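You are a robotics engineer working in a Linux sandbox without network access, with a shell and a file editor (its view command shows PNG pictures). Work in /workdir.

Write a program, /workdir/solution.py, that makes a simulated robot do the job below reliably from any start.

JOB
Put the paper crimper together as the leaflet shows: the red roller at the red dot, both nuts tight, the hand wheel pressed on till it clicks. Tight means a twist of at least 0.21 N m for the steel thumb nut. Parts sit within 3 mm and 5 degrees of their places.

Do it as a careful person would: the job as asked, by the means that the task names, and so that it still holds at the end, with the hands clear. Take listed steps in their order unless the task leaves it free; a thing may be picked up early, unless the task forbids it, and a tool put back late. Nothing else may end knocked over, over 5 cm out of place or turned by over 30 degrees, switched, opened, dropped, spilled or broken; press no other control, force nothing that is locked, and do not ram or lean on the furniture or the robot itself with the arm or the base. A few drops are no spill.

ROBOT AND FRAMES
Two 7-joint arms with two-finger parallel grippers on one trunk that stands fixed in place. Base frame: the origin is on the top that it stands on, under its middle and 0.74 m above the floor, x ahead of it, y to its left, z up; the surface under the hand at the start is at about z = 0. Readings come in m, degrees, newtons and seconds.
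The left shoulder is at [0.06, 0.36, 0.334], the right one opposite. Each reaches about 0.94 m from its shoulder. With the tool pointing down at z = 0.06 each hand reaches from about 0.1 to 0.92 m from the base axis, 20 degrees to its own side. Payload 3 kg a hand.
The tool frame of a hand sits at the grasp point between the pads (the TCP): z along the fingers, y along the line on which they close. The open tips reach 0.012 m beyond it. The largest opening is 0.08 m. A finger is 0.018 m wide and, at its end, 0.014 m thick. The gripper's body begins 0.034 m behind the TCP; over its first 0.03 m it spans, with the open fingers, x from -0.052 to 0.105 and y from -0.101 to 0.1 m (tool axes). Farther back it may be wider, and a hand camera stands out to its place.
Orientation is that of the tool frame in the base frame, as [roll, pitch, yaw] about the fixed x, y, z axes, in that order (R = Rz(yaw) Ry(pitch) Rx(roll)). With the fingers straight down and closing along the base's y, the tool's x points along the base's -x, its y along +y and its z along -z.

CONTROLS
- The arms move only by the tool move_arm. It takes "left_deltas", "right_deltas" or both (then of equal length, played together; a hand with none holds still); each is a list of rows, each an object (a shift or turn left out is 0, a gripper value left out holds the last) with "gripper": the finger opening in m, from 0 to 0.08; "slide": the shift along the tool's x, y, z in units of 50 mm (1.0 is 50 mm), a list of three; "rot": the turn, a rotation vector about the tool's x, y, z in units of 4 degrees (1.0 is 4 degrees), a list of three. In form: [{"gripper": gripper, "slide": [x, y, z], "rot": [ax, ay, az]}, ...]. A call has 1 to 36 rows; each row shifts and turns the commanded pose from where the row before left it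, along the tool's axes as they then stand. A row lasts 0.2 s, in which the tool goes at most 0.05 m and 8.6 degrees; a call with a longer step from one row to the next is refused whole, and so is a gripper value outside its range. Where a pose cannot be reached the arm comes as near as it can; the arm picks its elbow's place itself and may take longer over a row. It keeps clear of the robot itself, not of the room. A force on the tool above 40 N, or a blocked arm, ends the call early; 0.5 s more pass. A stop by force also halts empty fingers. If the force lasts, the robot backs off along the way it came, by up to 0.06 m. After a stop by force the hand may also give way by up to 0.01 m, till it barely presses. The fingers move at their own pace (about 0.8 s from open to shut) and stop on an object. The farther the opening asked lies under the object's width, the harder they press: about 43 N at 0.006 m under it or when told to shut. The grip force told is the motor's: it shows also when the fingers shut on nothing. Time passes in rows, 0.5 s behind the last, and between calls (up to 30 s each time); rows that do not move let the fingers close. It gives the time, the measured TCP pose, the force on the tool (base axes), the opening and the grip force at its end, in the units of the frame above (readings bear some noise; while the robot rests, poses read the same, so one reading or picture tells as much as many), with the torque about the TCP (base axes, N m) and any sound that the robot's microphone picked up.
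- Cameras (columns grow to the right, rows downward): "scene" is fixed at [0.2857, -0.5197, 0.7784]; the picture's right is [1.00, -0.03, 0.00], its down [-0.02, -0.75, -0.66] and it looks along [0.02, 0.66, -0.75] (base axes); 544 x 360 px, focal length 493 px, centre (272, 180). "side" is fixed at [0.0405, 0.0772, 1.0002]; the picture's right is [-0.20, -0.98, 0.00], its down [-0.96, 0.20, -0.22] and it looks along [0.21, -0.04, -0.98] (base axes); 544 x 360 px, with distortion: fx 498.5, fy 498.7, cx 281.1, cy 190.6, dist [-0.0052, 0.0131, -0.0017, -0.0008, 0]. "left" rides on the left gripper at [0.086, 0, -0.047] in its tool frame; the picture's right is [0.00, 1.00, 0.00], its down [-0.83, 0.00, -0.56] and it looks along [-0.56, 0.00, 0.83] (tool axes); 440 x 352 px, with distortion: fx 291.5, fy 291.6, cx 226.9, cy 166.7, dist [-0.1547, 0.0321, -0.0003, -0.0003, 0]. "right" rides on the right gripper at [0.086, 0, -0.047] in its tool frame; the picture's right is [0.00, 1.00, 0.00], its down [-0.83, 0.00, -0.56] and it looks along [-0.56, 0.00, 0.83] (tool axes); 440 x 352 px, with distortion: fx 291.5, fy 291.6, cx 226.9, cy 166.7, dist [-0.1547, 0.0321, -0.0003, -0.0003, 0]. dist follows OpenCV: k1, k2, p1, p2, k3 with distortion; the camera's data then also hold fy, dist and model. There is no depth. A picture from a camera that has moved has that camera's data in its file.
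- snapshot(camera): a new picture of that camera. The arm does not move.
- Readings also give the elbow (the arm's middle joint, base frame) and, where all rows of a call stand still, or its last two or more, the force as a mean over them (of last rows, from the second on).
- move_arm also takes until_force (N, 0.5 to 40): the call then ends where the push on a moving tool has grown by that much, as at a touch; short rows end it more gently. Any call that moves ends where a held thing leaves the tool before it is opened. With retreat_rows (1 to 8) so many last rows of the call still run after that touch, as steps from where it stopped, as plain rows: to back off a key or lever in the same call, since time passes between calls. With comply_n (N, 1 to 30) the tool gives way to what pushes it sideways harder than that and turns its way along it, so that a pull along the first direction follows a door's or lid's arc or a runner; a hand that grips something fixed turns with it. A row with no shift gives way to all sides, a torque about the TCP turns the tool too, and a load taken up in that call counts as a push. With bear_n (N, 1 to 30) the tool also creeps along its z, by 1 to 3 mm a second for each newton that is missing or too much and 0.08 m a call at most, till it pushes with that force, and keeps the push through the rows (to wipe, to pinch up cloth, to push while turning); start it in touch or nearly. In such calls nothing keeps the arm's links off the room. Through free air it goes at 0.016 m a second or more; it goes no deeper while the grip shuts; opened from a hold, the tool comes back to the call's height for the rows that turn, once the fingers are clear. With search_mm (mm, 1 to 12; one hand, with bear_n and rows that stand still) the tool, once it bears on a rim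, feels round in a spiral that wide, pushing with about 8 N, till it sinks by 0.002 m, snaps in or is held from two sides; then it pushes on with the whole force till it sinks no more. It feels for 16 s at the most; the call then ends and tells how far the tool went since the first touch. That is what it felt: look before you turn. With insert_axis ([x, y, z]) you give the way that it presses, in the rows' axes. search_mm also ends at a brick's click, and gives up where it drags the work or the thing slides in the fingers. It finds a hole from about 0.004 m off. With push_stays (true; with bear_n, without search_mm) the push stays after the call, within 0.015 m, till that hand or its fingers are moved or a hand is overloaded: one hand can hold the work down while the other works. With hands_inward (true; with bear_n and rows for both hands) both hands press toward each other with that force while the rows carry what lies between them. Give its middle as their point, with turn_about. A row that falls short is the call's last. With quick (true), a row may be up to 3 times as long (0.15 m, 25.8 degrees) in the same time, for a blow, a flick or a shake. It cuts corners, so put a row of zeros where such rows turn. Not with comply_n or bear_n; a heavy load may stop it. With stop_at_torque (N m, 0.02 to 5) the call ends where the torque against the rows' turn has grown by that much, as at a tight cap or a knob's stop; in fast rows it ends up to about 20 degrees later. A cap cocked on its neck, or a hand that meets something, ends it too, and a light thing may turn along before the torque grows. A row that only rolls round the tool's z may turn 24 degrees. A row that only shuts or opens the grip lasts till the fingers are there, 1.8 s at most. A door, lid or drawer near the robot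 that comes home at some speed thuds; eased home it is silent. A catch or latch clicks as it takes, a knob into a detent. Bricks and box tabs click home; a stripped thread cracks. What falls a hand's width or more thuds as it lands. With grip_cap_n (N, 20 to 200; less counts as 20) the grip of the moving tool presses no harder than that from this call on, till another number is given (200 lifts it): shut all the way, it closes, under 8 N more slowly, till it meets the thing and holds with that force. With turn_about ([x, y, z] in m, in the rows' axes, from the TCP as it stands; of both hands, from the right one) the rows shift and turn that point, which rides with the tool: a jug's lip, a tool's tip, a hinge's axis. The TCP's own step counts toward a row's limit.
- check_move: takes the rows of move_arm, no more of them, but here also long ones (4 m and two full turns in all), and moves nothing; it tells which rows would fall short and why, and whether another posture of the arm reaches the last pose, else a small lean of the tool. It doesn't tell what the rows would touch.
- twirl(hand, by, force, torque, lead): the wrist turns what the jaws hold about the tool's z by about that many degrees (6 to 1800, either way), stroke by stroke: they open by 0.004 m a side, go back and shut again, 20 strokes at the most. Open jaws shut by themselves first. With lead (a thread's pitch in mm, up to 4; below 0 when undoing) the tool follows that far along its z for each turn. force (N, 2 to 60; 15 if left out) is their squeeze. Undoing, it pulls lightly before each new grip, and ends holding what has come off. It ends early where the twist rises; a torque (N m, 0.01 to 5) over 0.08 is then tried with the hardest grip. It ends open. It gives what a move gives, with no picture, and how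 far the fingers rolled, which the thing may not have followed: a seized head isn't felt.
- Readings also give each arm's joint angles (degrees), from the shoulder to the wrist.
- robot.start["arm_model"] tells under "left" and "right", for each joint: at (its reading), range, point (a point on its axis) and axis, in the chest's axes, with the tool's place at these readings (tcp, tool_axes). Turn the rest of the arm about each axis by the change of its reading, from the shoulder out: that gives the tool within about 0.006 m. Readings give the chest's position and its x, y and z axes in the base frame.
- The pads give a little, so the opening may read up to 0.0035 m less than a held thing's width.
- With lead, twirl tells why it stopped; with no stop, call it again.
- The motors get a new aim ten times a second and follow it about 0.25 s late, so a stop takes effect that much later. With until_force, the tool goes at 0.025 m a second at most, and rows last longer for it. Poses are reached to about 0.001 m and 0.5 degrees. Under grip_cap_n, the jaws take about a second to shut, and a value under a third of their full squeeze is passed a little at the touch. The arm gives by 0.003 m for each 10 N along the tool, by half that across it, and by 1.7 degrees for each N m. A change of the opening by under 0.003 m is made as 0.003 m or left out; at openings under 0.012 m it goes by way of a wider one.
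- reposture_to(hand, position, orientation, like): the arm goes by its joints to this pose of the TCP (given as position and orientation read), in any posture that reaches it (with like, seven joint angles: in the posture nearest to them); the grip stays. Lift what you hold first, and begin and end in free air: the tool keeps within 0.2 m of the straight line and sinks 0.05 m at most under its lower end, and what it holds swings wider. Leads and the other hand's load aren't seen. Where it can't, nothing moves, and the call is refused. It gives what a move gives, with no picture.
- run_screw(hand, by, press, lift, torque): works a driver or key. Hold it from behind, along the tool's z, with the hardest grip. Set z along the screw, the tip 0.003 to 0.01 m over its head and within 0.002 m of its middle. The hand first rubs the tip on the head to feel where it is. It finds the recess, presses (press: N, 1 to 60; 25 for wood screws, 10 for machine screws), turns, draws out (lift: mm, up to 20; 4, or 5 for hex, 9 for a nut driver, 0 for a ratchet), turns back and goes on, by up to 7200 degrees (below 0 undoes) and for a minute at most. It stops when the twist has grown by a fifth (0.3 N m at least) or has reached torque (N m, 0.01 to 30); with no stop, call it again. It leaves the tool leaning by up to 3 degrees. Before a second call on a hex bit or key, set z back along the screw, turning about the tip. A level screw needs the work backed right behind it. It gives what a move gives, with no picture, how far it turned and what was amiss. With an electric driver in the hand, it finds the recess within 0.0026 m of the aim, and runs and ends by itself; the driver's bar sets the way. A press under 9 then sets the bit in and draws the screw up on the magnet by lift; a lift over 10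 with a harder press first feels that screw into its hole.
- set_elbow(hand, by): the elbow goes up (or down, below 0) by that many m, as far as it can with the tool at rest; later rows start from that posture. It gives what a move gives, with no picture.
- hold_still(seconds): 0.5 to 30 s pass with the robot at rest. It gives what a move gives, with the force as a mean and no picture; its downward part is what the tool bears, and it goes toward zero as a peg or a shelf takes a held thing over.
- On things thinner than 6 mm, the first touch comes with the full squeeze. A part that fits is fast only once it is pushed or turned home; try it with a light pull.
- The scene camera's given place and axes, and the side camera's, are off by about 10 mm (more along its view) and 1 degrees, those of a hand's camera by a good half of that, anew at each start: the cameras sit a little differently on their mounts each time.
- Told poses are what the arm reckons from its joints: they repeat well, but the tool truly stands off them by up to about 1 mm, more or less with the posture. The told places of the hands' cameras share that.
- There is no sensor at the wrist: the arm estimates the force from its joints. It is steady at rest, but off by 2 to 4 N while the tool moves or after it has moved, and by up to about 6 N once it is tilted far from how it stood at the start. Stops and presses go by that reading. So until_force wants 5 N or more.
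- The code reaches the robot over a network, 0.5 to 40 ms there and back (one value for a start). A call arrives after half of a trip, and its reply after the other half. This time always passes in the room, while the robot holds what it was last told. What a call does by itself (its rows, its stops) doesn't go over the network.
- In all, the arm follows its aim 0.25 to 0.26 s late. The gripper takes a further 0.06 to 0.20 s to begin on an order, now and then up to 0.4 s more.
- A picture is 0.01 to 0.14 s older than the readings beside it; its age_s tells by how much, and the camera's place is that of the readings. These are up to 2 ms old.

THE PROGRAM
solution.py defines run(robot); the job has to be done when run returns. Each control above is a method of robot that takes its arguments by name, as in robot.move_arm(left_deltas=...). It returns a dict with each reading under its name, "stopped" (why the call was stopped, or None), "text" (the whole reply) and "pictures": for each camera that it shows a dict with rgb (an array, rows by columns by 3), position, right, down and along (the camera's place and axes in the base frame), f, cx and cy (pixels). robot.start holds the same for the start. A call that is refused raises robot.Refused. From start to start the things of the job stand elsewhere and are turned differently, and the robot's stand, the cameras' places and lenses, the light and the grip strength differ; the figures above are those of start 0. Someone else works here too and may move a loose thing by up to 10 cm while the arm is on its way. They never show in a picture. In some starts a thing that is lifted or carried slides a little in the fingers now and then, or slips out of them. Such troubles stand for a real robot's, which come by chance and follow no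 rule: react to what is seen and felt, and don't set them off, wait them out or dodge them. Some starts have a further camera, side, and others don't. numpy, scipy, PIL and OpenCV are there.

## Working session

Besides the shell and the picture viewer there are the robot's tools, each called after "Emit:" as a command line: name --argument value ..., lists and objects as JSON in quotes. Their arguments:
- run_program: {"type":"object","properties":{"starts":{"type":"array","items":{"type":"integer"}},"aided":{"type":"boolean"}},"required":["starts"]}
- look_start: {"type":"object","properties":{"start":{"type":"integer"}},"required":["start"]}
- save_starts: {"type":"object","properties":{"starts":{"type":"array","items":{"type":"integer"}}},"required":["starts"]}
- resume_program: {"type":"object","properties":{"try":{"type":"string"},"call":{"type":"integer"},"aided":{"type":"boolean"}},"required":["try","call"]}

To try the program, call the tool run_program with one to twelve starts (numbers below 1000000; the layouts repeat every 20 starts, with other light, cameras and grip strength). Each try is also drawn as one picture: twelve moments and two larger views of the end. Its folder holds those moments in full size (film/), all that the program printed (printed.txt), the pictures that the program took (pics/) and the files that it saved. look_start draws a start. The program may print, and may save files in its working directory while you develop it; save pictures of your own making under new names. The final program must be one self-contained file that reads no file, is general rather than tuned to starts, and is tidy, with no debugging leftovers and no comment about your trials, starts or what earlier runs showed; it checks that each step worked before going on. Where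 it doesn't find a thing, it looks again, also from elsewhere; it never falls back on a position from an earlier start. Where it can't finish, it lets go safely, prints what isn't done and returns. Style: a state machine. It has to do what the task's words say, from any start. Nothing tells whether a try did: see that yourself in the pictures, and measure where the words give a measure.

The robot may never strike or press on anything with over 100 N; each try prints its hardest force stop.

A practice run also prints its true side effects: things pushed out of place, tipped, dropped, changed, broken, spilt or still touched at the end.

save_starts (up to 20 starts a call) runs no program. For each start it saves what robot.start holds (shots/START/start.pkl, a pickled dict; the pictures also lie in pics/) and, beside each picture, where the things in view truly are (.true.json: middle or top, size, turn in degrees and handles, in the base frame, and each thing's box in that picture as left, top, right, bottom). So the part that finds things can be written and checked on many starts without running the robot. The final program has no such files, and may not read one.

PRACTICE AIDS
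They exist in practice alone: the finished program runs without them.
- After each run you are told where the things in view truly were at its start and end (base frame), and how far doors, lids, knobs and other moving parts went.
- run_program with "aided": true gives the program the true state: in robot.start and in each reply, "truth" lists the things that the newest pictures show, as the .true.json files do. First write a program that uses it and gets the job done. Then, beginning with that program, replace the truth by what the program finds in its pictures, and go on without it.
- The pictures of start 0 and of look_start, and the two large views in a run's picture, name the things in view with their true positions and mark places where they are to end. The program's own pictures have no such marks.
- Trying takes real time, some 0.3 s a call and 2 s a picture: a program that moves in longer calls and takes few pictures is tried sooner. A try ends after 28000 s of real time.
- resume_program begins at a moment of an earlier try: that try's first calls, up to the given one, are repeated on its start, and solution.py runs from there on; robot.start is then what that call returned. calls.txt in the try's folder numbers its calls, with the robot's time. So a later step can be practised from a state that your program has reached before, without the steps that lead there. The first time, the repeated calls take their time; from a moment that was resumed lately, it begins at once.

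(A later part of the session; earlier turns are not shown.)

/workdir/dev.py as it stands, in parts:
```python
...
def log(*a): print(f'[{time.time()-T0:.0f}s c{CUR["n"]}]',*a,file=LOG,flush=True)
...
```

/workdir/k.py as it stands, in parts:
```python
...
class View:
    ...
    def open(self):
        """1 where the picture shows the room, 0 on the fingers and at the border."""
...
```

View /workdir/v/a.png

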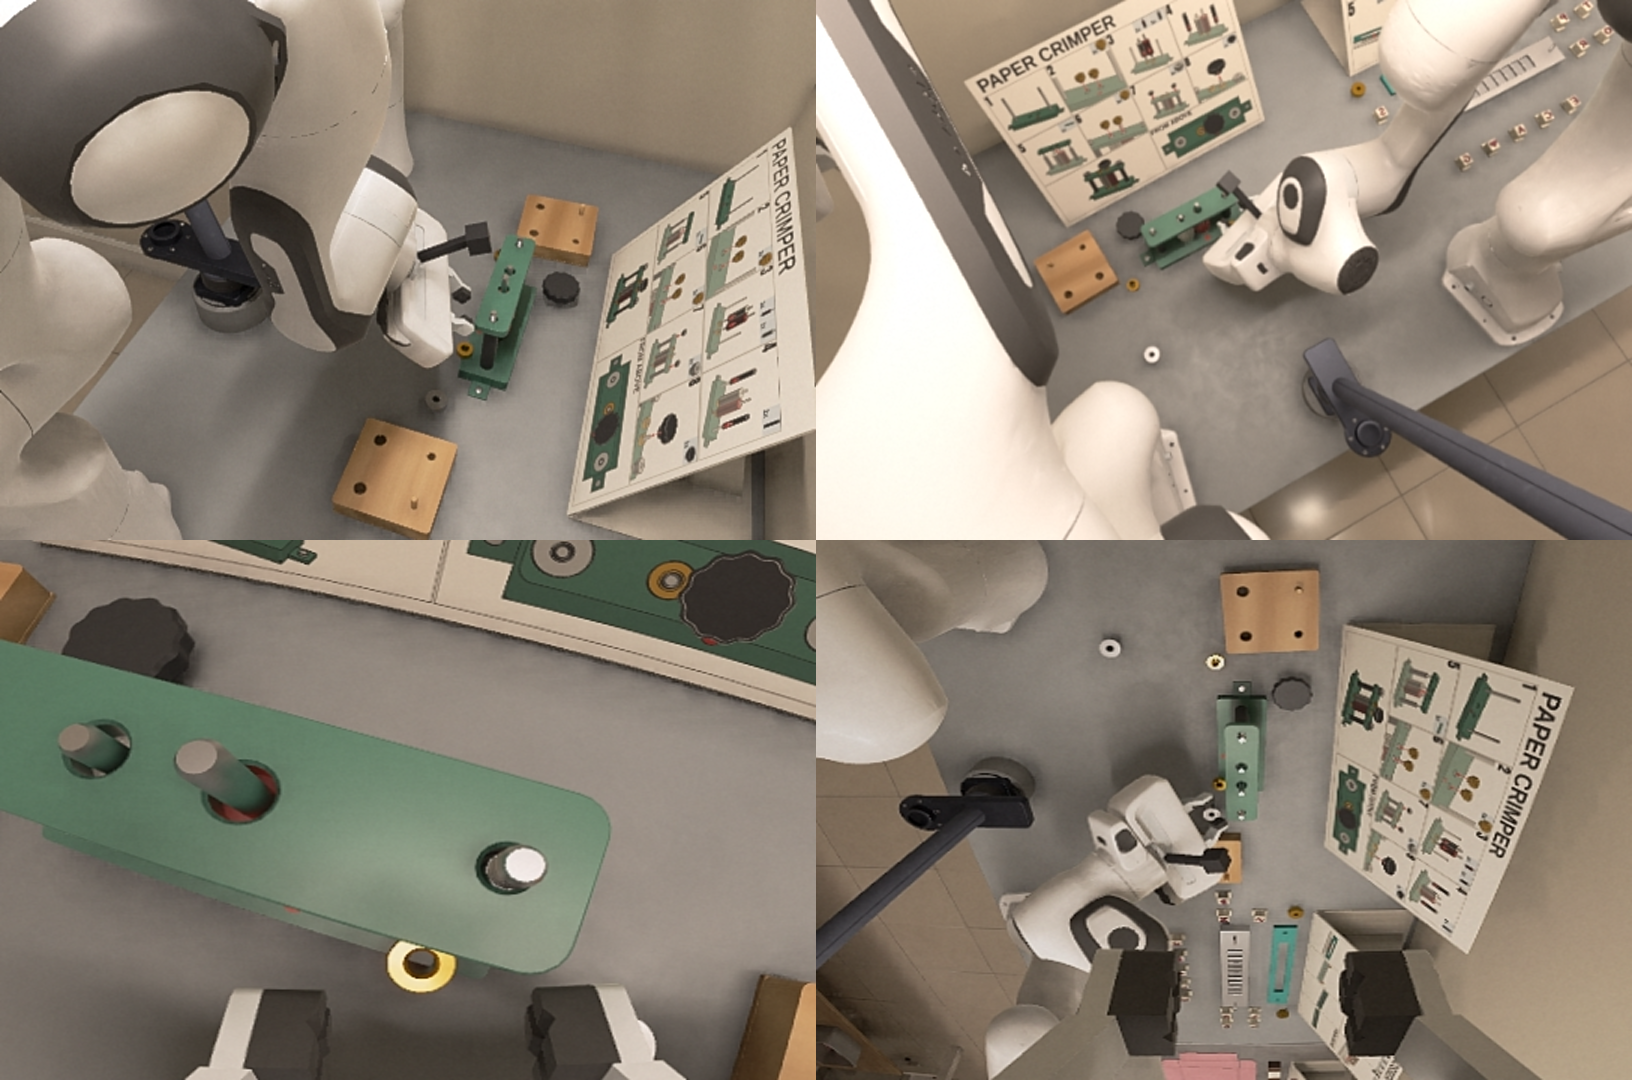

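```bash
cd /workdir && cat runs/039_start38/printed.txt | tail -25; n=$(grep -n "hand wheel.*->" runs/039_start38/log.txt | head -1 | cut -d: -f1); tail -n +$n runs/039_start38/log.txt | cut -c1-230 | grep -v "move_ . \[[^]]*\] w[0-9.]* F \[[^]]*\]    $" | head -150
```

```text
lower bush: in place
lower bush: in place
red roller: in place
idle roller: in place
sleeve: in place
sleeve: in place
plate: in place
upper bush: in place
upper bush: in place
thumb nut: in place
thumb nut: in place
carry: the right hand did not arrive (stopped in row 5 (right hand): the held thing left the tool; the commanded pose is now the measured one)
choose: there is no way to bring the hand wheel to its place
choose: there is no way to bring the hand wheel to its place
verify: the hand wheel is not in its place
carry: the left arm was stopped on its way (stopped (left hand): the held thing left the tool; the commanded pose is now the measured one)
carry: the left arm was stopped on its way (stopped (left hand): the held thing left the tool; the commanded pose is now the measured one)
hand wheel: in place
The crimper is put together.
Not confirmed: the hand wheel was pressed hard, but no click was heard.
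[871s c372]   PLAN 1s right hand wheel[480.3  75.8  13.5] t0 s0.56 -> ('hand wheel', -15.5) cost 4.3 hold [-3.5  0.  13.5] | yaw180 pit-0 o65 c3.0 | yaw-0 pit-0 o65 c0.0
[871s c372] approach
[873s c375]      repos r [483.7  75.6 186.7] w40.9 F [2.2, 0.1, 0.6]    
[876s c380]   err [ 1.7 -0.9 -0.5]
[876s c380] grasp
[877s c382]      move_ r [485.8  76.9  27.3] w64.8 F [1.2, -0.9, 1.3] {'until_force': 10}   
[879s c384] carry
[880s c386]      move_ r [485.7  76.3 201.9] w8.0 F [0.3, -0.1, 0.8]  row 5 (right hand): the held thing left the tool; the commanded pose is now the measured one thud 
[880s c386]   SETBACK the right hand did not arrive (stopped in row 5 (right hand): the held thing left the tool; the commanded pose is now the measured one)
[880s c386] recover
[880s c386] survey
[881s c387]      repos r [ 320.2 -150.3  315. ] w0.0 F [0.0, -2.2, 1.4]    
[898s c406]   walls [749.4 532. ] dot True base [408.2  74.3   9. ] 90.0 hand wheel[498.9 -30.3   0.9] t5 s0.70
[898s c406] choose
[899s c406]   SETBACK there is no way to bring the hand wheel to its place
[899s c406] recover
[899s c406] survey
[902s c407]      repos r [ 319.6 -150.   329.6] w80.1 F [0.3, -2.2, 2.3]    
[929s c426]   walls [749.4 532. ] dot True base [408.2  74.3   9. ] 90.0 hand wheel[499.1 -30.4   1.1] t5 s0.71
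[929s c426] choose
[930s c426]   SETBACK there is no way to bring the hand wheel to its place
[930s c426] recover
[930s c426] survey
[935s c427]      repos r [ 319.7 -149.7  299.8] w80.1 F [-1.1, 1.3, 1.2]    
[983s c446]   walls [749.4 532. ] dot True base [408.2  74.3   9. ] 90.0 hand wheel[498.9 -30.5   0.5] t5 s0.69
[983s c446] choose
[984s c446]   PLAN 1s right hand wheel[498.9 -30.5   0.5] t5 s0.69 -> table[ 570.  -200.    13.5] t0 cost 3.6 hold [-1.1  0.  15.9] | yaw138 pit-4 o65 c2.7 | yaw45 pit-9 o65 c0.3
[984s c446] inspect
[992s c447]      repos r [515.  -31.  186.4] w80.1 F [0.3, -0.5, 1.7]    
[995s c453]      repos r [498.8 -46.3 186.4] w80.1 F [-0.8, -0.6, 2.4]    
[998s c459]      repos r [483.  -31.  186.9] w80.1 F [-0.2, 1.3, 2.3]    
[1010s c462]   walls [749.4 532. ] dot True base [408.2  74.3   9. ] 90.0 hand wheel[499.3 -30.   -0.4] t0 s0.54
[1010s c462] choose
[1010s c462]   PLAN 0s right hand wheel[499.3 -30.   -0.4] t0 s0.54 -> ('hand wheel', -15.5) cost 0.6 hold [ 0.  0. 16.] | yaw10 pit-0 o65 c0.0 | yaw-0 pit-0 o65 c0.0
[1010s c462] approach
[1013s c465]      repos r [499.2 -30.2 186.6] w80.1 F [0.1, -0.2, 2.3]    
[1015s c470]   err [  0.2   0.1 -14.4]
[1015s c470] grasp
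[1016s c472]      move_ r [499.6 -29.5  15.9] w65.1 F [-0.2, -0.2, 0.0] {'until_force': 10}   
[1018s c474] carry
[1020s c477]      repos r [408.1  58.8 204.4] w50.8 F [2.1, -0.2, 1.2]    
[1020s c477] insert
[1023s c481]      move_ r [410.2  59.7 148. ] w50.8 F [-0.5, 0.2, 2.4] {'until_force': 7} row 16 (right hand): the force on the tool changed by as much as was asked; the commanded pose now   
[1023s c481]   over seat [ 1.6  0.9 -2.4]
[1023s c481] press
[1026s c482]      move_ r [410.4  60.1 147.9] w50.8 F [-2.0, -1.1, 1.6] {'until_force': 20} row 8 (right hand): the force on the tool changed by as much as was asked; the commanded pose now l  
[1028s c483]      move_ r [410.5  60.2 147.5] w50.4 F [-0.1, -0.8, 3.7] {'until_force': 28} row 10 (right hand): the force on the tool changed by as much as was asked; the commanded pose now   
[1035s c488]      move_ r [411.5  61.9 171.2] w0.0 F [-0.5, 1.0, 2.8] {'until_force': 33} row 11 (right hand): the force on the tool passed its limit at 41 N (the readings are from after th  
[1036s c489] verify
[1037s c490]   seating 0.19 hand wheel[408.2  58.8 132.9] t0 s0.54 1
[1039s c491]      repos r [415.9  72.6 226.1] w0.0 F [-2.3, 0.2, 2.2]    
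[1041s c494]      repos r [422.   51.2 226.2] w0.0 F [-0.9, -1.2, 2.6]    
[1043s c497]      repos r [392.6  59.  226.2] w0.0 F [-0.9, 0.1, -1.7]    
[1044s c499]   seating 0.16 hand wheel[408.2  58.8 132.9] t0 s1.00 4
[1044s c499]   SETBACK the hand wheel is not in its place
[1044s c499] recover
[1044s c499] survey
[1044s c500]      repos r [ 319.7 -150.1  315.1] w0.0 F [-1.1, -0.7, 0.9]    
[1091s c520]      repos r [ 340.3 -420.   549.9] w80.1 F [-1.7, -1.2, 2.6]    
[1092s c521]      repos l [339.7 360.  315. ] w80.1 F [0.8, -0.5, 2.0]    
[1150s c532]   walls [749.4 532. ] dot True base [408.2  74.3   9. ] 90.0 hand wheel[412.1  68.9 121.5] t0 s0.34
[1150s c532] choose
[1151s c532]   PLAN 0s left hand wheel[412.1  68.9 121.5] t0 s0.34 -> ('hand wheel', -15.5) cost 0.2 hold [ 0.   0.  10.5] | yaw-140 pit-0 o65 c0.0 | yaw-0 pit-0 o65 c0.0
[1151s c532] inspect
[1157s c533]      repos l [427.9  68.4 215.1] w80.1 F [-0.2, 0.2, 1.2]    
[1159s c537]      repos l [411.9  84.9 215. ] w80.1 F [-0.9, -0.1, 1.3]    
[1161s c540]      repos l [396.   68.6 214.7] w80.1 F [0.4, 2.0, 1.9]    
[1185s c542]   walls [749.4 532. ] dot True base [408.2  74.3   9. ] 90.0 hand wheel[414.1  60.7 125.3] t47 s0.32
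[1185s c542] choose
[1188s c542]   PLAN 3s left hand wheel[414.1  60.7 125.3] t47 s0.32 -> table[255.  -35.   13.5] t0 cost 1.5 hold [-4.7  0.   8.8] | yaw-76 pit8 o65 c0.2 | yaw90 pit-39 o65 c1.2
[1188s c542] approach
[1194s c543]      repos l [412.3  66.2 188.3] w80.1 F [-1.6, 1.3, -0.7]    
[1196s c548]   err [  1.5 -12.4 -14.7]
[1196s c548] grasp
[1198s c550]      move_ l [412.7  65.7 133.4] w65.1 F [-0.2, -0.4, 1.0] {'until_force': 10}   
[1200s c552] carry
[1203s c555]      repos l [321.7 -24.  208.8] w2.8 F [2.1, -1.2, 1.5]  stopped (left hand): the held thing left the tool; the commanded pose is now the measured one thud 
[1203s c555]   SETBACK the left arm was stopped on its way (stopped (left hand): the held thing left the tool; the commanded pose is now the measured one)
[1203s c555] recover
[1203s c555] survey
[1204s c556]      repos l [339.7 360.7 330.3] w0.0 F [0.5, 0.3, 2.0]    
[1248s c567]   walls [749.4 532. ] dot True base [408.2  74.3   9. ] 90.0 hand wheel[293.6  90.2   2.9] t4 s0.46
[1248s c567] choose
[1250s c567]   PLAN 2s left hand wheel[293.6  90.2   2.9] t4 s0.46 -> table[255.   85.   13.5] t0 cost 3.8 hold [-3.   0.  15.4] | yaw-113 pit-28 o65 c2.7 | yaw-0 pit-24 o65 c0.6
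[1250s c567] inspect
[1257s c568]      repos l [309.4  90.3 186.8] w79.4 F [0.1, 0.2, 2.4]    
[1260s c574]      repos l [293.5 114.  186.9] w79.4 F [0.3, 1.0, 1.4]    
[1263s c580]      repos l [279.8  81.9 187.1] w79.4 F [0.0, 0.2, 2.4]    
[1274s c583]   walls [749.4 532. ] dot True base [408.2  74.3   9. ] 90.0 hand wheel[293.5  88.7  13.5] t180 s0.46
[1274s c583] choose
[1288s c583]   PLAN 13s left hand wheel[293.5  88.7  13.5] t180 s0.46 -> table[ 300.  -110.    27.4] t103 cost 7.5 hold [2.8 0.  7.6] | yaw-120 pit-44 o65 c2.7 | yaw-90 pit33 o65 c2.7
[1288s c583] approach
[1294s c586]      repos l [289.8  82.4 189.5] w79.4 F [-1.8, -1.3, -0.6]    
[1296s c591]   err [-0.4 -0.2 -0.5]
[1296s c591] grasp
[1298s c593]      move_ l [290.1  83.1  16.9] w65.5 F [-1.6, 0.5, 0.8] {'until_force': 10}   
[1299s c595] carry
[1302s c598]      repos l [ 299.6 -107.9  209.8] w2.1 F [-0.5, 0.5, 0.0]  stopped (left hand): the held thing left the tool; the commanded pose is now the measured one thud 
[1302s c598]   SETBACK the left arm was stopped on its way (stopped (left hand): the held thing left the tool; the commanded pose is now the measured one)
[1302s c598] recover
[1302s c598] survey
[1303s c599]      repos l [339.3 360.1 300.2] w0.0 F [-0.3, 0.2, -1.6]    
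[1332s c610]   walls [749.4 532. ] dot True base [408.2  74.3   9. ] 90.0 hand wheel[314.8  25.2   8.5] t3 s0.44
[1332s c610] choose
[1333s c610]   PLAN 1s left hand wheel[314.8  25.2   8.5] t3 s0.44 -> table[255.   25.   13.5] t0 cost 0.6 hold [ 0.   0.  10.5] | yaw-0 pit-0 o65 c0.0 | yaw-0 pit-0 o65 c0.4
[1333s c610] inspect
[1339s c611]      repos l [327.9  16.6 186.5] w79.4 F [1.2, 1.5, 1.1]    
[1342s c617]      repos l [326.5  46.1 186.7] w79.4 F [-0.6, 0.8, 0.5]    
[1344s c623]      repos l [298.7  25.3 187. ] w79.4 F [0.6, -0.5, 1.1]    
[1357s c626]   walls [749.4 532. ] dot True base [408.2  74.3   9. ] 90.0 hand wheel[313.4  17.8  13.5] t180 s0.46
[1357s c626] choose
[1360s c626]   PLAN 3s right hand wheel[313.4  17.8  13.5] t180 s0.46 -> table[270.  -65.   27.4] t103 cost 7.0 hold [-2.6  0.   3.5] | yaw50 pit20 o65 c1.1 | yaw-45 pit-57 o65 c3.1
[1360s c626] approach
[1365s c629]      repos l [359.9 330.2 620. ] w79.4 F [0.5, 0.9, 2.3]    
[1366s c630]      repos r [311.   15.2 188.6] w80.1 F [0.3, 1.9, 1.6]    
[1368s c635]   err [ 0.1  0.4 -0.5]
[1368s c635] grasp
[1369s c637]      move_ r [312.8  16.   16.2] w65.1 F [-0.5, 0.7, 4.0] {'until_force': 10}   
[1371s c639] carry
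[1374s c642]      repos r [270.8 -66.4 205.7] w50.8 F [-4.4, 1.5, 4.0]    
[1374s c642] lay
[1376s c645]      move_ r [271.8 -65.9  30.8] w50.8 F [-1.3, -0.4, 3.3] {'until_force': 6} row 11 (right hand): the force on the tool changed by as much as was asked; the commanded pose now   
[1377s c647] inspect
[1379s c650]      repos r [286.5 -64.6 187. ] w64.8 F [-0.6, 0.4, 3.7]    
[1382s c656]      repos r [270.3 -80.8 186.8] w64.8 F [-0.6, 0.0, 2.7]    
[1384s c662]      repos r [254.5 -64.7 186.7] w64.8 F [0.8, -0.5, 2.3]    
[1393s c665]   walls [749.4 532. ] dot True base [408.2  74.3   9. ] 90.0 hand wheel[287.7 -76.8  17.3] t47 s0.50
[1393s c665] choose
[1395s c665]   PLAN 1s left hand wheel[287.7 -76.8  17.3] t47 s0.50 -> table[270.  -80.   13.5] t0 cost 3.0 hold [-5.1  0.   8.5] | yaw-35 pit4 o65 c0.3 | yaw90 pit-43 o65 c1.0
[1395s c665] approach
[1398s c668]      repos r [ 339.9 -420.2  549.8] w64.8 F [-0.8, -2.2, 0.6]    
[1400s c669]      repos l [282.9 -73.5 186.9] w79.4 F [0.8, 0.9, 0.8]    
[1402s c674]   err [ 1.2 -1.2 -0.7]
[1402s c674] grasp
[1403s c676]      move_ l [283.7 -73.9  25.7] w64.8 F [-0.4, -0.8, 0.2] {'until_force': 10}   
[1405s c678] carry
[1408s c681]      repos l [270.4 -77.8 198.4] w50.8 F [0.1, -1.3, -2.1]    
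[1408s c681] lay
[1410s c684]      move_ l [270.  -77.9  22.4] w50.8 F [-1.1, -1.3, 1.3] {'until_force': 6} row 10 (left hand): the force on the tool changed by as much as was asked; the commanded pose now l  
[1411s c686] inspect
[1414s c689]      repos l [278.5 -93.8 187.2] w64.8 F [-0.3, 0.9, 0.7]    
[1417s c695]      repos l [283.9 -72.6 187.3] w64.8 F [0.3, -0.6, 1.2]    
[1419s c701]      repos l [261.9 -66.  186.9] w64.8 F [0.0, 0.4, 1.7]    
[1426s c704]   walls [749.4 532. ] dot True base [408.2  74.3   9. ] 90.0 hand wheel[270.3 -82.   13.5] t0 s0.51
[1426s c704] choose
[1426s c704]   PLAN 0s left hand wheel[270.3 -82.   13.5] t0 s0.51 -> ('hand wheel', -15.5) cost 0.7 hold [ 0.   0.  10.5] | yaw-0 pit-0 o65 c0.5 | yaw-0 pit-0 o65 c0.0
[1426s c704] approach
[1429s c707]      repos l [270.3 -81.8 187.2] w64.8 F [-0.4, 0.0, 1.7]    
[1431s c712]   err [-0.7  0.2 -0.5]
[1431s c712] grasp
```

View /workdir/runs/039_start38/film.png

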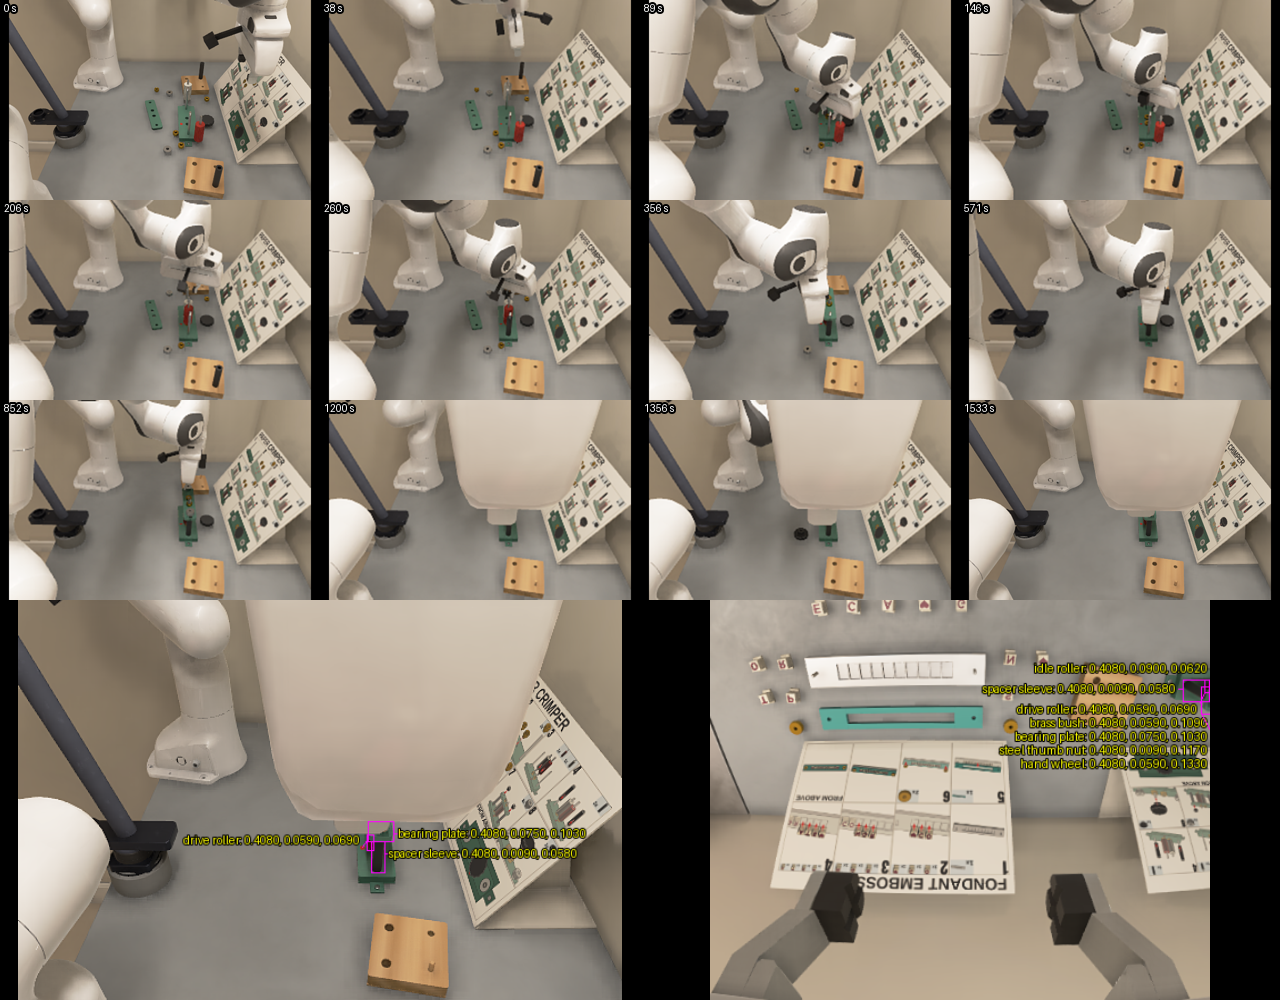

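```bash
cd /workdir && cat > /tmp/s.py <<'E'
import glob,re,collections
tot=collections.Counter(); 
for f in sorted(glob.glob('runs/0[23]*/log.txt')):
    plan=None; n=0; out=[]
    for l in open(f):
        if 'PLAN' in l: plan=l
        if re.search(r'\] carry$',l) and plan:
            m=re.search(r'PLAN \S+ (\w+) ([a-z ]+)\[',plan); tot[m.group(2)]+=1; n+=1
        if 'SETBACK' in l and ('left the tool' in l or 'not in the hand' in l):
            m=re.search(r'PLAN \S+ (\w+) ([a-z ]+)\[.*?\] (t\d+).*hold (\[.*?\]) \| (\S+ \S+)',plan); out.append((n,)+m.groups())
    if out: print(f[5:16],n,out)
print(tot)
E
python /tmp/s.py
```

```text
024_start8/ 25 [(7, 'left', 'bush', 't0', '[0.3 0.  8.5]', 'yaw140 pit5'), (8, 'right', 'plate', 't0', '[0.  0.  8.5]', 'yaw58 pit-0'), (8, 'right', 'plate', 't0', '[0.  0.  8.5]', 'yaw60 pit-0'), (24, 'right', 'bush', 't180', '[0. 0. 7.]', 'yaw100 pit-0')]
029_start6/ 18 [(1, 'right', 'bush', 't0', '[ 0.  0. 14.]', 'yaw80 pit-0'), (16, 'right', 'bush', 't0', '[ 0.  0. 14.]', 'yaw-0 pit-0'), (17, 'right', 'nut', 't0', '[0.  0.  6.5]', 'yaw30 pit-0')]
031_start11 14 [(7, 'left', 'plate', 't0', '[45.2  0.  28. ]', 'yaw-12 pit-20'), (9, 'right', 'bush', 't57', '[-2.6  0.   8.3]', 'yaw81 pit8')]
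031_start15 20 [(10, 'right', 'bush', 't0', '[ 0.  0. 14.]', 'yaw-0 pit-0'), (16, 'right', 'nut', 't0', '[0.  0.  6.5]', 'yaw-0 pit-0')]
032_start6/ 12 [(6, 'left', 'sleeve', 't0', '[-4.6  0.  41.2]', 'yaw-0 pit-8'), (11, 'left', 'bush', 't180', '[-0.4  0.   9.6]', 'yaw-90 pit24')]
032_start9/ 19 [(4, 'right', 'red roller', 't90', '[-19.   0.   3.]', 'yaw-90 pit-0'), (11, 'right', 'bush', 't90', '[ 0.  -1.1  3. ]', 'yaw90 pit0'), (13, 'right', 'bush', 't90', '[-3.2  0.   7.4]', 'yaw91 pit24')]
034_start14 10 [(1, 'right', 'bush', 't0', '[-0.5  0.  14. ]', 'yaw100 pit-8')]
034_start6/ 22 [(1, 'right', 'bush', 't0', '[ 0.  0. 14.]', 'yaw80 pit-0')]
034_start9/ 18 [(16, 'right', 'nut', 't0', '[0.5 0.  6.5]', 'yaw130 pit8')]
035_start14 12 [(10, 'right', 'nut', 't0', '[0.  0.  6.5]', 'yaw20 pit-0')]
035_start4/ 17 [(9, 'right', 'bush', 't0', '[ 0.  0. 14.]', 'yaw-0 pit-0'), (10, 'right', 'bush', 't0', '[ 0.  0. 14.]', 'yaw-0 pit-0')]
038_start14 21 [(13, 'right', 'hand wheel', 't0', '[-3.5  0.  16. ]', 'yaw180 pit-0')]
039_start38 18 [(12, 'right', 'hand wheel', 't0', '[-3.5  0.  13.5]', 'yaw180 pit-0'), (14, 'left', 'hand wheel', 't47', '[-4.7  0.   8.8]', 'yaw-76 pit8'), (15, 'left', 'hand wheel', 't180', '[2.8 0.  7.6]', 'yaw-120 pit-44')]
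Counter({'bush': 212, 'sleeve': 82, 'nut': 65, 'red roller': 52, 'idle roller': 50, 'plate': 44, 'hand wheel': 39})
```

```bash
cd /workdir && cat src/15_shapes.py src/20_fit.py
```

```text
# ---------------------------------------------------------------- the parts

def circle(x, y, z, radius, step=1.6 * MM):
    """Points on a level circle and their tangents."""
    angles = np.linspace(0, 2 * np.pi, max(16, round(2 * np.pi * radius / step)), endpoint=False)
    cos, sin, zero = np.cos(angles), np.sin(angles), np.zeros_like(angles)
    return np.stack([x + radius * cos, y + radius * sin, z + zero], 1), np.stack([-sin, cos, zero], 1)


def segment(a, b, step=4 * MM):
    """Points along a straight edge and their tangents."""
    a, b = np.array(a, float), np.array(b, float)
    count = max(2, round(np.linalg.norm(b - a) / step))
    shares = (np.arange(count)[:, None] + 0.5) / count
    return a + shares * (b - a), np.tile(unit(b - a), (count, 1))


def rim(half_x, half_y, z, corner):
    """The four straight sides of a level rectangle with rounded corners."""
    return ([segment((corner - half_x, y, z), (half_x - corner, y, z)) for y in (-half_y, half_y)]
            + [segment((x, corner - half_y, z), (x, half_y - corner, z)) for x in (-half_x, half_x)])


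@dataclass(eq=False)
class Shape:
    """A rigid thing as upright cylinders (x, y, bottom, top, radius), boxes and visible edges.

    It can rest at some tilts, and its true edges stand off those of the model by its roughness.
    Holes (x, y, radius) go through its boxes.
    """

    name: str
    cue: str
    rounds: np.ndarray
    boxes: np.ndarray
    lines: list
    tilts: tuple = (0,)
    is_round: bool = False
    roughness: float = 0.0
    holes: tuple = ()

    @cached_property
    def edges(self):
        return tuple(np.vstack(column) for column in zip(*self.lines))

    @cached_property
    def skin(self):
        """Points all over the surface, closer together than a finger is thick."""
        points = []
        for x, y, bottom, top, radius in self.rounds:
            heights = np.linspace(bottom, top, math.ceil((top - bottom) / (4 * MM)) + 1)
            points += [circle(x, y, z, radius, 4 * MM)[0] for z in heights]
            points += [circle(x, y, z, r, 5 * MM)[0] for z in (bottom, top)
                       for r in np.arange(radius - 5 * MM, 0, -5 * MM)]
        for low, high in self.boxes:
            step = 10 * MM if (high - low).max() > 0.3 else 5 * MM
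            ticks = [np.linspace(a, b, math.ceil((b - a) / step) + 1) for a, b in zip(low, high)]
            grid = np.stack(np.meshgrid(*ticks), -1).reshape(-1, 3)
            points.append(grid[((grid == low) | (grid == high)).any(1)])
        return np.vstack(points)

    @cached_property
    def size(self):
        return np.linalg.norm(self.skin, axis=1).max()

    @cached_property
    def half(self):
        return self.skin[:, 2].max()

    @property
    def is_small(self):
        return self.is_round and bool(self.half < 0.03)

    @cached_property
    def radius(self):
        return self.rounds[:, 4].max()

    @cached_property
    def body(self):
        """The outer corners of the cylinders and boxes, each part by itself."""
        return ([np.vstack([circle(x, y, z, radius, 1.0)[0] for z in (bottom, top)])
                 for x, y, bottom, top, radius in self.rounds] + [box_corners(box) for box in self.boxes])

    def outline(self, eye):
        """The edges as seen from eye, with the contour lines of the cylinders."""
        lines = [self.edges]
        for x, y, bottom, top, radius in self.rounds:
            away = math.hypot(eye[0] - x, eye[1] - y)
            if away > 1.5 * radius:
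                for side in (1, -1):
                    angle = math.atan2(eye[1] - y, eye[0] - x) + side * math.acos(radius / away)
                    foot = (x + radius * math.cos(angle), y + radius * math.sin(angle))
                    lines.append(segment((*foot, bottom), (*foot, top), 2 * MM))
        return tuple(np.vstack(column) for column in zip(*lines))

    def holds(self, points):
        """Which of the points lie inside this shape."""
        inside = ((points[:, None] > self.boxes[:, 0]) & (points[:, None] < self.boxes[:, 1])).all(2).any(1)
        xs, ys, zs = points.T
        for x, y, radius in self.holes:
            inside &= np.hypot(xs - x, ys - y) > radius
        for x, y, bottom, top, radius in self.rounds:
            inside |= (np.hypot(xs - x, ys - y) < radius) & (bottom < zs) & (zs < top)
        return inside

    def hides(self, points, eye, grow):
        """Which of the points lie behind this shape, seen from eye."""
        ray = eye - points
        ray[np.abs(ray) < 1e-9] = 1e-9
        hidden = np.zeros(len(points), bool)
        for x, y, bottom, top, radius in self.rounds:
            u, v = points[:, 0] - x, points[:, 1] - y
            a = ray[:, 0] ** 2 + ray[:, 1] ** 2
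            middle = -(u * ray[:, 0] + v * ray[:, 1]) / a
            spread = np.sqrt(np.maximum(middle ** 2 - (u * u + v * v - (radius + grow) ** 2) / a, 0))
            ends = np.sort((np.array([[bottom - grow], [top + grow]]) - points[:, 2]) / ray[:, 2], 0)
            hidden |= np.maximum(np.maximum(ends[0], middle - spread), 0) < np.minimum(ends[1], middle + spread)
        for low, high in self.boxes:
            a, b = (low - grow - points) / ray, (high + grow - points) / ray
            hidden |= np.maximum(np.minimum(a, b).max(1), 0) < np.maximum(a, b).min(1)
        return hidden


def lathe(name, cue, steps, bores=(0, 0), tilts=(0,), roughness=0.0):
    """A round part from its steps (length, radius), from the foot up, about its middle; all lengths in mm."""
    levels = np.cumsum([0] + [length for length, _ in steps]) * MM
    levels -= levels[-1] / 2
    rounds = np.array([(0, 0, levels[i], levels[i + 1], radius * MM) for i, (_, radius) in enumerate(steps)])
    lines = [circle(0, 0, z, radius) for _, _, bottom, top, radius in rounds for z in (bottom, top)]
    lines += [circle(0, 0, z, bore * MM) for z, bore in zip(levels[[0, -1]], bores) if bore]
    return Shape(name, cue, rounds, np.zeros((0, 2, 3)), lines, tilts, True, roughness * MM)


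def slab(name, cue, size, corner, holes, rounds=(), boxes=()):
    """A flat part from its size, the radius of its corners, its holes and what is added, in mm."""
    half, holes = np.array(size) * MM / 2, tuple(np.array(holes) * MM)
    lines = rim(half[0], half[1], half[2], corner * MM) + rim(half[0], half[1], -half[2], corner * MM)
    lines += [circle(x, y, half[2], radius) for x, y, radius in holes]
    return Shape(name, cue, np.array(rounds).reshape(-1, 5) * MM,
                 np.array([(-half, half), *np.array(boxes).reshape(-1, 2, 3) * MM]), lines, holes=holes)


# The base's x runs from the red roller's hole to the other one.
BASE = slab("base", "green", (168, 64, 18), 4, [(-15.5, 0, 7.1), (15.5, 0, 7.1)],
            rounds=[(x, 0, 9, 115, 4) for x in (-66, 66)], boxes=[((-106, -11, -9), (106, 11, -5))])
PLATE = slab("plate", "green", (164, 40, 10), 9, [(-66, 0, 4.9), (-15.5, 0, 7.1), (15.5, 0, 7.1), (66, 0, 4.9)])
BLOCK = slab("parts block", "wood", (110, 110, 26), 5, [(x, y, 6.5) for x in (-31, 31) for y in (-31, 31)])
LEAFLET = slab("leaflet", "paper", (328, 420, 2), 0, [])
BUSH = lathe("bush", "brass", [(7, 5.9), (9, 10.4)], (4.4, 4.4), (0, 180, 90, 57))
NUT = lathe("nut", "grey", [(7.5, 8.2), (10.5, 13.7)], (4.5, 4.5), (0, 180, 90, 54), roughness=1.0)
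BRASS_NUT = replace(NUT, name="brass nut", cue="brass", tilts=(0,))
WHEEL = lathe("hand wheel", "dark", [(15, 11), (12, 25)], (4.2, 0), (0, 180, 90, 47), roughness=1.2)
SLEEVE = lathe("sleeve", "dark", [(80, 8.8)], (4.5, 4.5), (0, 90))
DRIVE = lathe("red roller", "red", [(20, 4), (70, 15), (34, 4)], tilts=(0, 90, 180), roughness=1.0)
IDLER = lathe("idle roller", "grey", [(20, 4), (70, 15), (20, 4)], tilts=(0, 90), roughness=1.0)
SHAFT = 20 * MM         # how far a roller's shaft goes into a hole
PEG = lathe("peg", "grey", [(18, 4)])
KIT = {PLATE: 1, DRIVE: 1, SLEEVE: 2, WHEEL: 1, IDLER: 1, BUSH: 4, NUT: 2}


@dataclass(eq=False)
class Thing:
    shape: Shape
    pose: Pose
    fixed: bool = False
    score: float = 0.0
    inspected: bool = False

    @property
    def believed(self):
        return self.inspected or self.score > BELIEVED

    @property
    def skin(self):
        return self.pose.place(self.shape.skin)

    @property
    def tilt(self):
        return angle_between(self.pose.axis, Z)

    @property
    def foot(self):
        return self.skin[:, 2].min()

    @property
    def top(self):
        return self.skin[:, 2].max()


def resting(shape, place, floor, tilt=0.0, yaw=0.0):
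    """The shape lying on a floor with its middle over place and its top leaning toward yaw."""
    R = about(Z, yaw) @ about(Y, tilt)
    return Thing(shape, Pose(np.array([place[0], place[1], floor - (shape.skin @ R[2]).min()]), R))


# ---------------------------------------------------------------- fitting shapes to pictures

def freedom(shifts=(), spins=()):
    """The ways in which a fit may move a thing, as columns scaled to the doubt in each.

    Shifts are vectors in m, spins are vectors in degrees.
    """
    return np.array([np.r_[shift, 0, 0, 0] for shift in shifts]
                    + [np.r_[0, 0, 0, np.radians(spin)] for spin in spins]).reshape(-1, 6).T


def on_floor(thing, doubt=5 * MM):
    """A thing at rest can slide, and turn about the vertical."""
    return freedom([X * doubt, Y * doubt], [Z * 10])


def any_way(thing):
    """A thing that leans on another can also rise and tip."""
    return np.hstack([on_floor(thing), freedom([Z * 2 * MM], [X * 6, Y * 6])])


def behind(points, eye, others, thing):
    """Which of the thing's points the other things hide from an eye."""
    hidden = np.zeros(len(points), bool)
    others = [other for other in others if other is not thing]
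    offsets = np.array([other.pose.p for other in others]).reshape(-1, 3) - eye
    sight = thing.pose.p - eye
    gaps = np.linalg.norm(offsets - np.clip(offsets @ sight / (sight @ sight), 0, 1)[:, None] * sight, axis=1)
    for other, gap in zip(others, gaps):
        if gap < other.shape.size + thing.shape.size:
            hidden |= other.shape.hides(other.pose.local(points), other.pose.local(eye), -0.5 * MM)
    return hidden


def visible_edges(thing, view, others):
    """The thing's edges in a picture: points, pixels, normals, and pixels per metre along x, y, z."""
    own_eye = thing.pose.local(view.eye.p)
    points, tangents = thing.shape.outline(own_eye)
    keep = ~thing.shape.hides(points, own_eye, -0.25 * MM)
    points, tangents = thing.pose.place(points[keep]), tangents[keep] @ thing.pose.R.T
    uv, slopes = view.slopes(points)
    keep = (sample(view.open, uv) > 0.9) & ~behind(points, view.eye.p, others, thing)
    along = unit(np.einsum("ni,nij->nj", tangents[keep], slopes[keep]))
    return points[keep], uv[keep], along[:, ::-1] * [1, -1], slopes[keep]


def alignment(view, uv, normals):
    """From -1 to 1: whether the picture has an edge across these normals at these pixels."""
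    grain, across, down = sample(view.grain, uv), normals[..., 0], normals[..., 1]
    return grain[..., 0] * (across ** 2 - down ** 2) + 2 * grain[..., 1] * across * down


def nearest_edges(view, uv, normals, reach):
    """How many pixels along each normal the picture's edge lies, and how far to trust it."""
    steps = np.arange(-math.ceil(3 * reach) - 2, math.ceil(3 * reach) + 3) / 2
    profile = sample(view.image, uv[:, None] + steps[:, None] * normals[:, None])
    rise = np.sqrt(((profile[:, 2:] - profile[:, :-2]) ** 2).mean(2))
    before, here, after = rise[:, :-2], rise[:, 1:-1], rise[:, 2:]
    appeal = (here >= before) * (here > after) * np.sqrt(here) * np.exp(-0.5 * (steps[2:-2] / reach) ** 2)
    best = np.arange(len(uv)), appeal.argmax(1)
    bend = np.maximum(2 * here[best] - before[best] - after[best], 1e-6)
    offsets = steps[2:-2][best[1]] + np.clip((after[best] - before[best]) / bend, -1, 1) / 4
    trust = np.maximum(alignment(view, uv + offsets[:, None] * normals, normals), 0) * (appeal[best] > 0)
    return offsets, trust


def shifted_edges(view, uv, normals, reach):
    """As nearest_edges, but all edges are shifted together, which holds over many pixels."""
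    shifts = np.mgrid[-reach:reach + 1, -reach:reach + 1].reshape(2, -1).T
    match = alignment(view, uv + shifts[:, None], normals)
    best = (match.mean(1) - 0.03 * (shifts ** 2).sum(1) / reach ** 2).argmax()
    return normals @ shifts[best], np.maximum(match[best], 0)


def blur(thing, view):
    """The thing's roughness in pixels."""
    return min(3.0, thing.shape.roughness * view.focal[0] / np.linalg.norm(view.eye.p - thing.pose.p))


def fit(things, ways, views, others=(), reaches=(3, 2, 1.5, 1, 1), mount=None):
    """Moves the things, each in its ways, till their edges match the pictures; with them a mount."""
    ends = np.cumsum([0] + [way.shape[1] for way in ways] + [6 if mount else 0])
    moved = np.zeros(ends[-1])
    if mount:
        moved[-6:] = mount.error / MOUNT_DOUBT
    for reach in reaches:
        normal, pull = np.eye(len(moved)), -moved.copy()
        for (i, thing), view in itertools.product(enumerate(things), views):
            points, uv, normals, slopes = visible_edges(thing, view, others)
            if len(points) < 6:
                continue
            span = max(reach, blur(thing, view))
            offsets, trust = (shifted_edges if span > 3 else nearest_edges)(view, uv, normals, span)
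            rate = np.einsum("nij,nj->ni", slopes, normals)
            J = np.zeros((len(points), len(moved)))
            J[:, ends[i]:ends[i + 1]] = np.hstack([rate, np.cross(points - thing.pose.p, rate)]) @ ways[i]
            if view.mount is mount:
                eye = view.eye
                J[:, -6:] = -np.hstack([rate @ eye.R, np.cross(points - eye.p, rate) @ eye.R]) * MOUNT_DOUBT
            weight = trust / (1 + (offsets / (0.7 * span)) ** 2)
            normal += J.T @ (J * weight[:, None])
            pull += J.T @ (weight * offsets)
        step = np.linalg.solve(normal, pull)
        moved += step
        for i, thing in enumerate(things):
            change = ways[i] @ step[ends[i]:ends[i + 1]]
            thing.pose = Pose(thing.pose.p + change[:3], turn(change[3:]) @ thing.pose.R)
        if mount:
            mount.correct(moved[-6:] * MOUNT_DOUBT)


def agreement(thing, views, others=()):
    """From 0 to 1: the share of the thing's visible edges that the pictures bear out."""
    total, count = 0.0, 10
    for view in views:
        _, uv, normals, _ = visible_edges(thing, view, others)
        if len(uv):
            span = max(1.0, blur(thing, view))
            offsets, trust = nearest_edges(view, uv, normals, span)
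            total += (trust * np.exp(-0.5 * (offsets / (0.8 * span)) ** 2)).sum()
            count += len(uv)
    return total / count


def best_shift(thing, shifts, views, others=()):
    """The shift among those given at which the edges match best, and how well they do."""
    total, count = np.zeros(len(shifts)), 10
    for view in views:
        _, uv, normals, slopes = visible_edges(thing, view, others)
        if len(uv):
            total += alignment(view, uv + np.tensordot(shifts, slopes, (1, 1)), normals).sum(1)
            count += len(uv)
    return shifts[total.argmax()], total.max() / count


def lattice(*spans):
    """All sums of steps along some directions; each span is (direction, reach, step)."""
    lines = [np.arange(-round(reach / step), round(reach / step) + 1)[:, None] * step * direction
             for direction, reach, step in spans]
    return np.array([sum(parts) for parts in itertools.product(*lines)])
```

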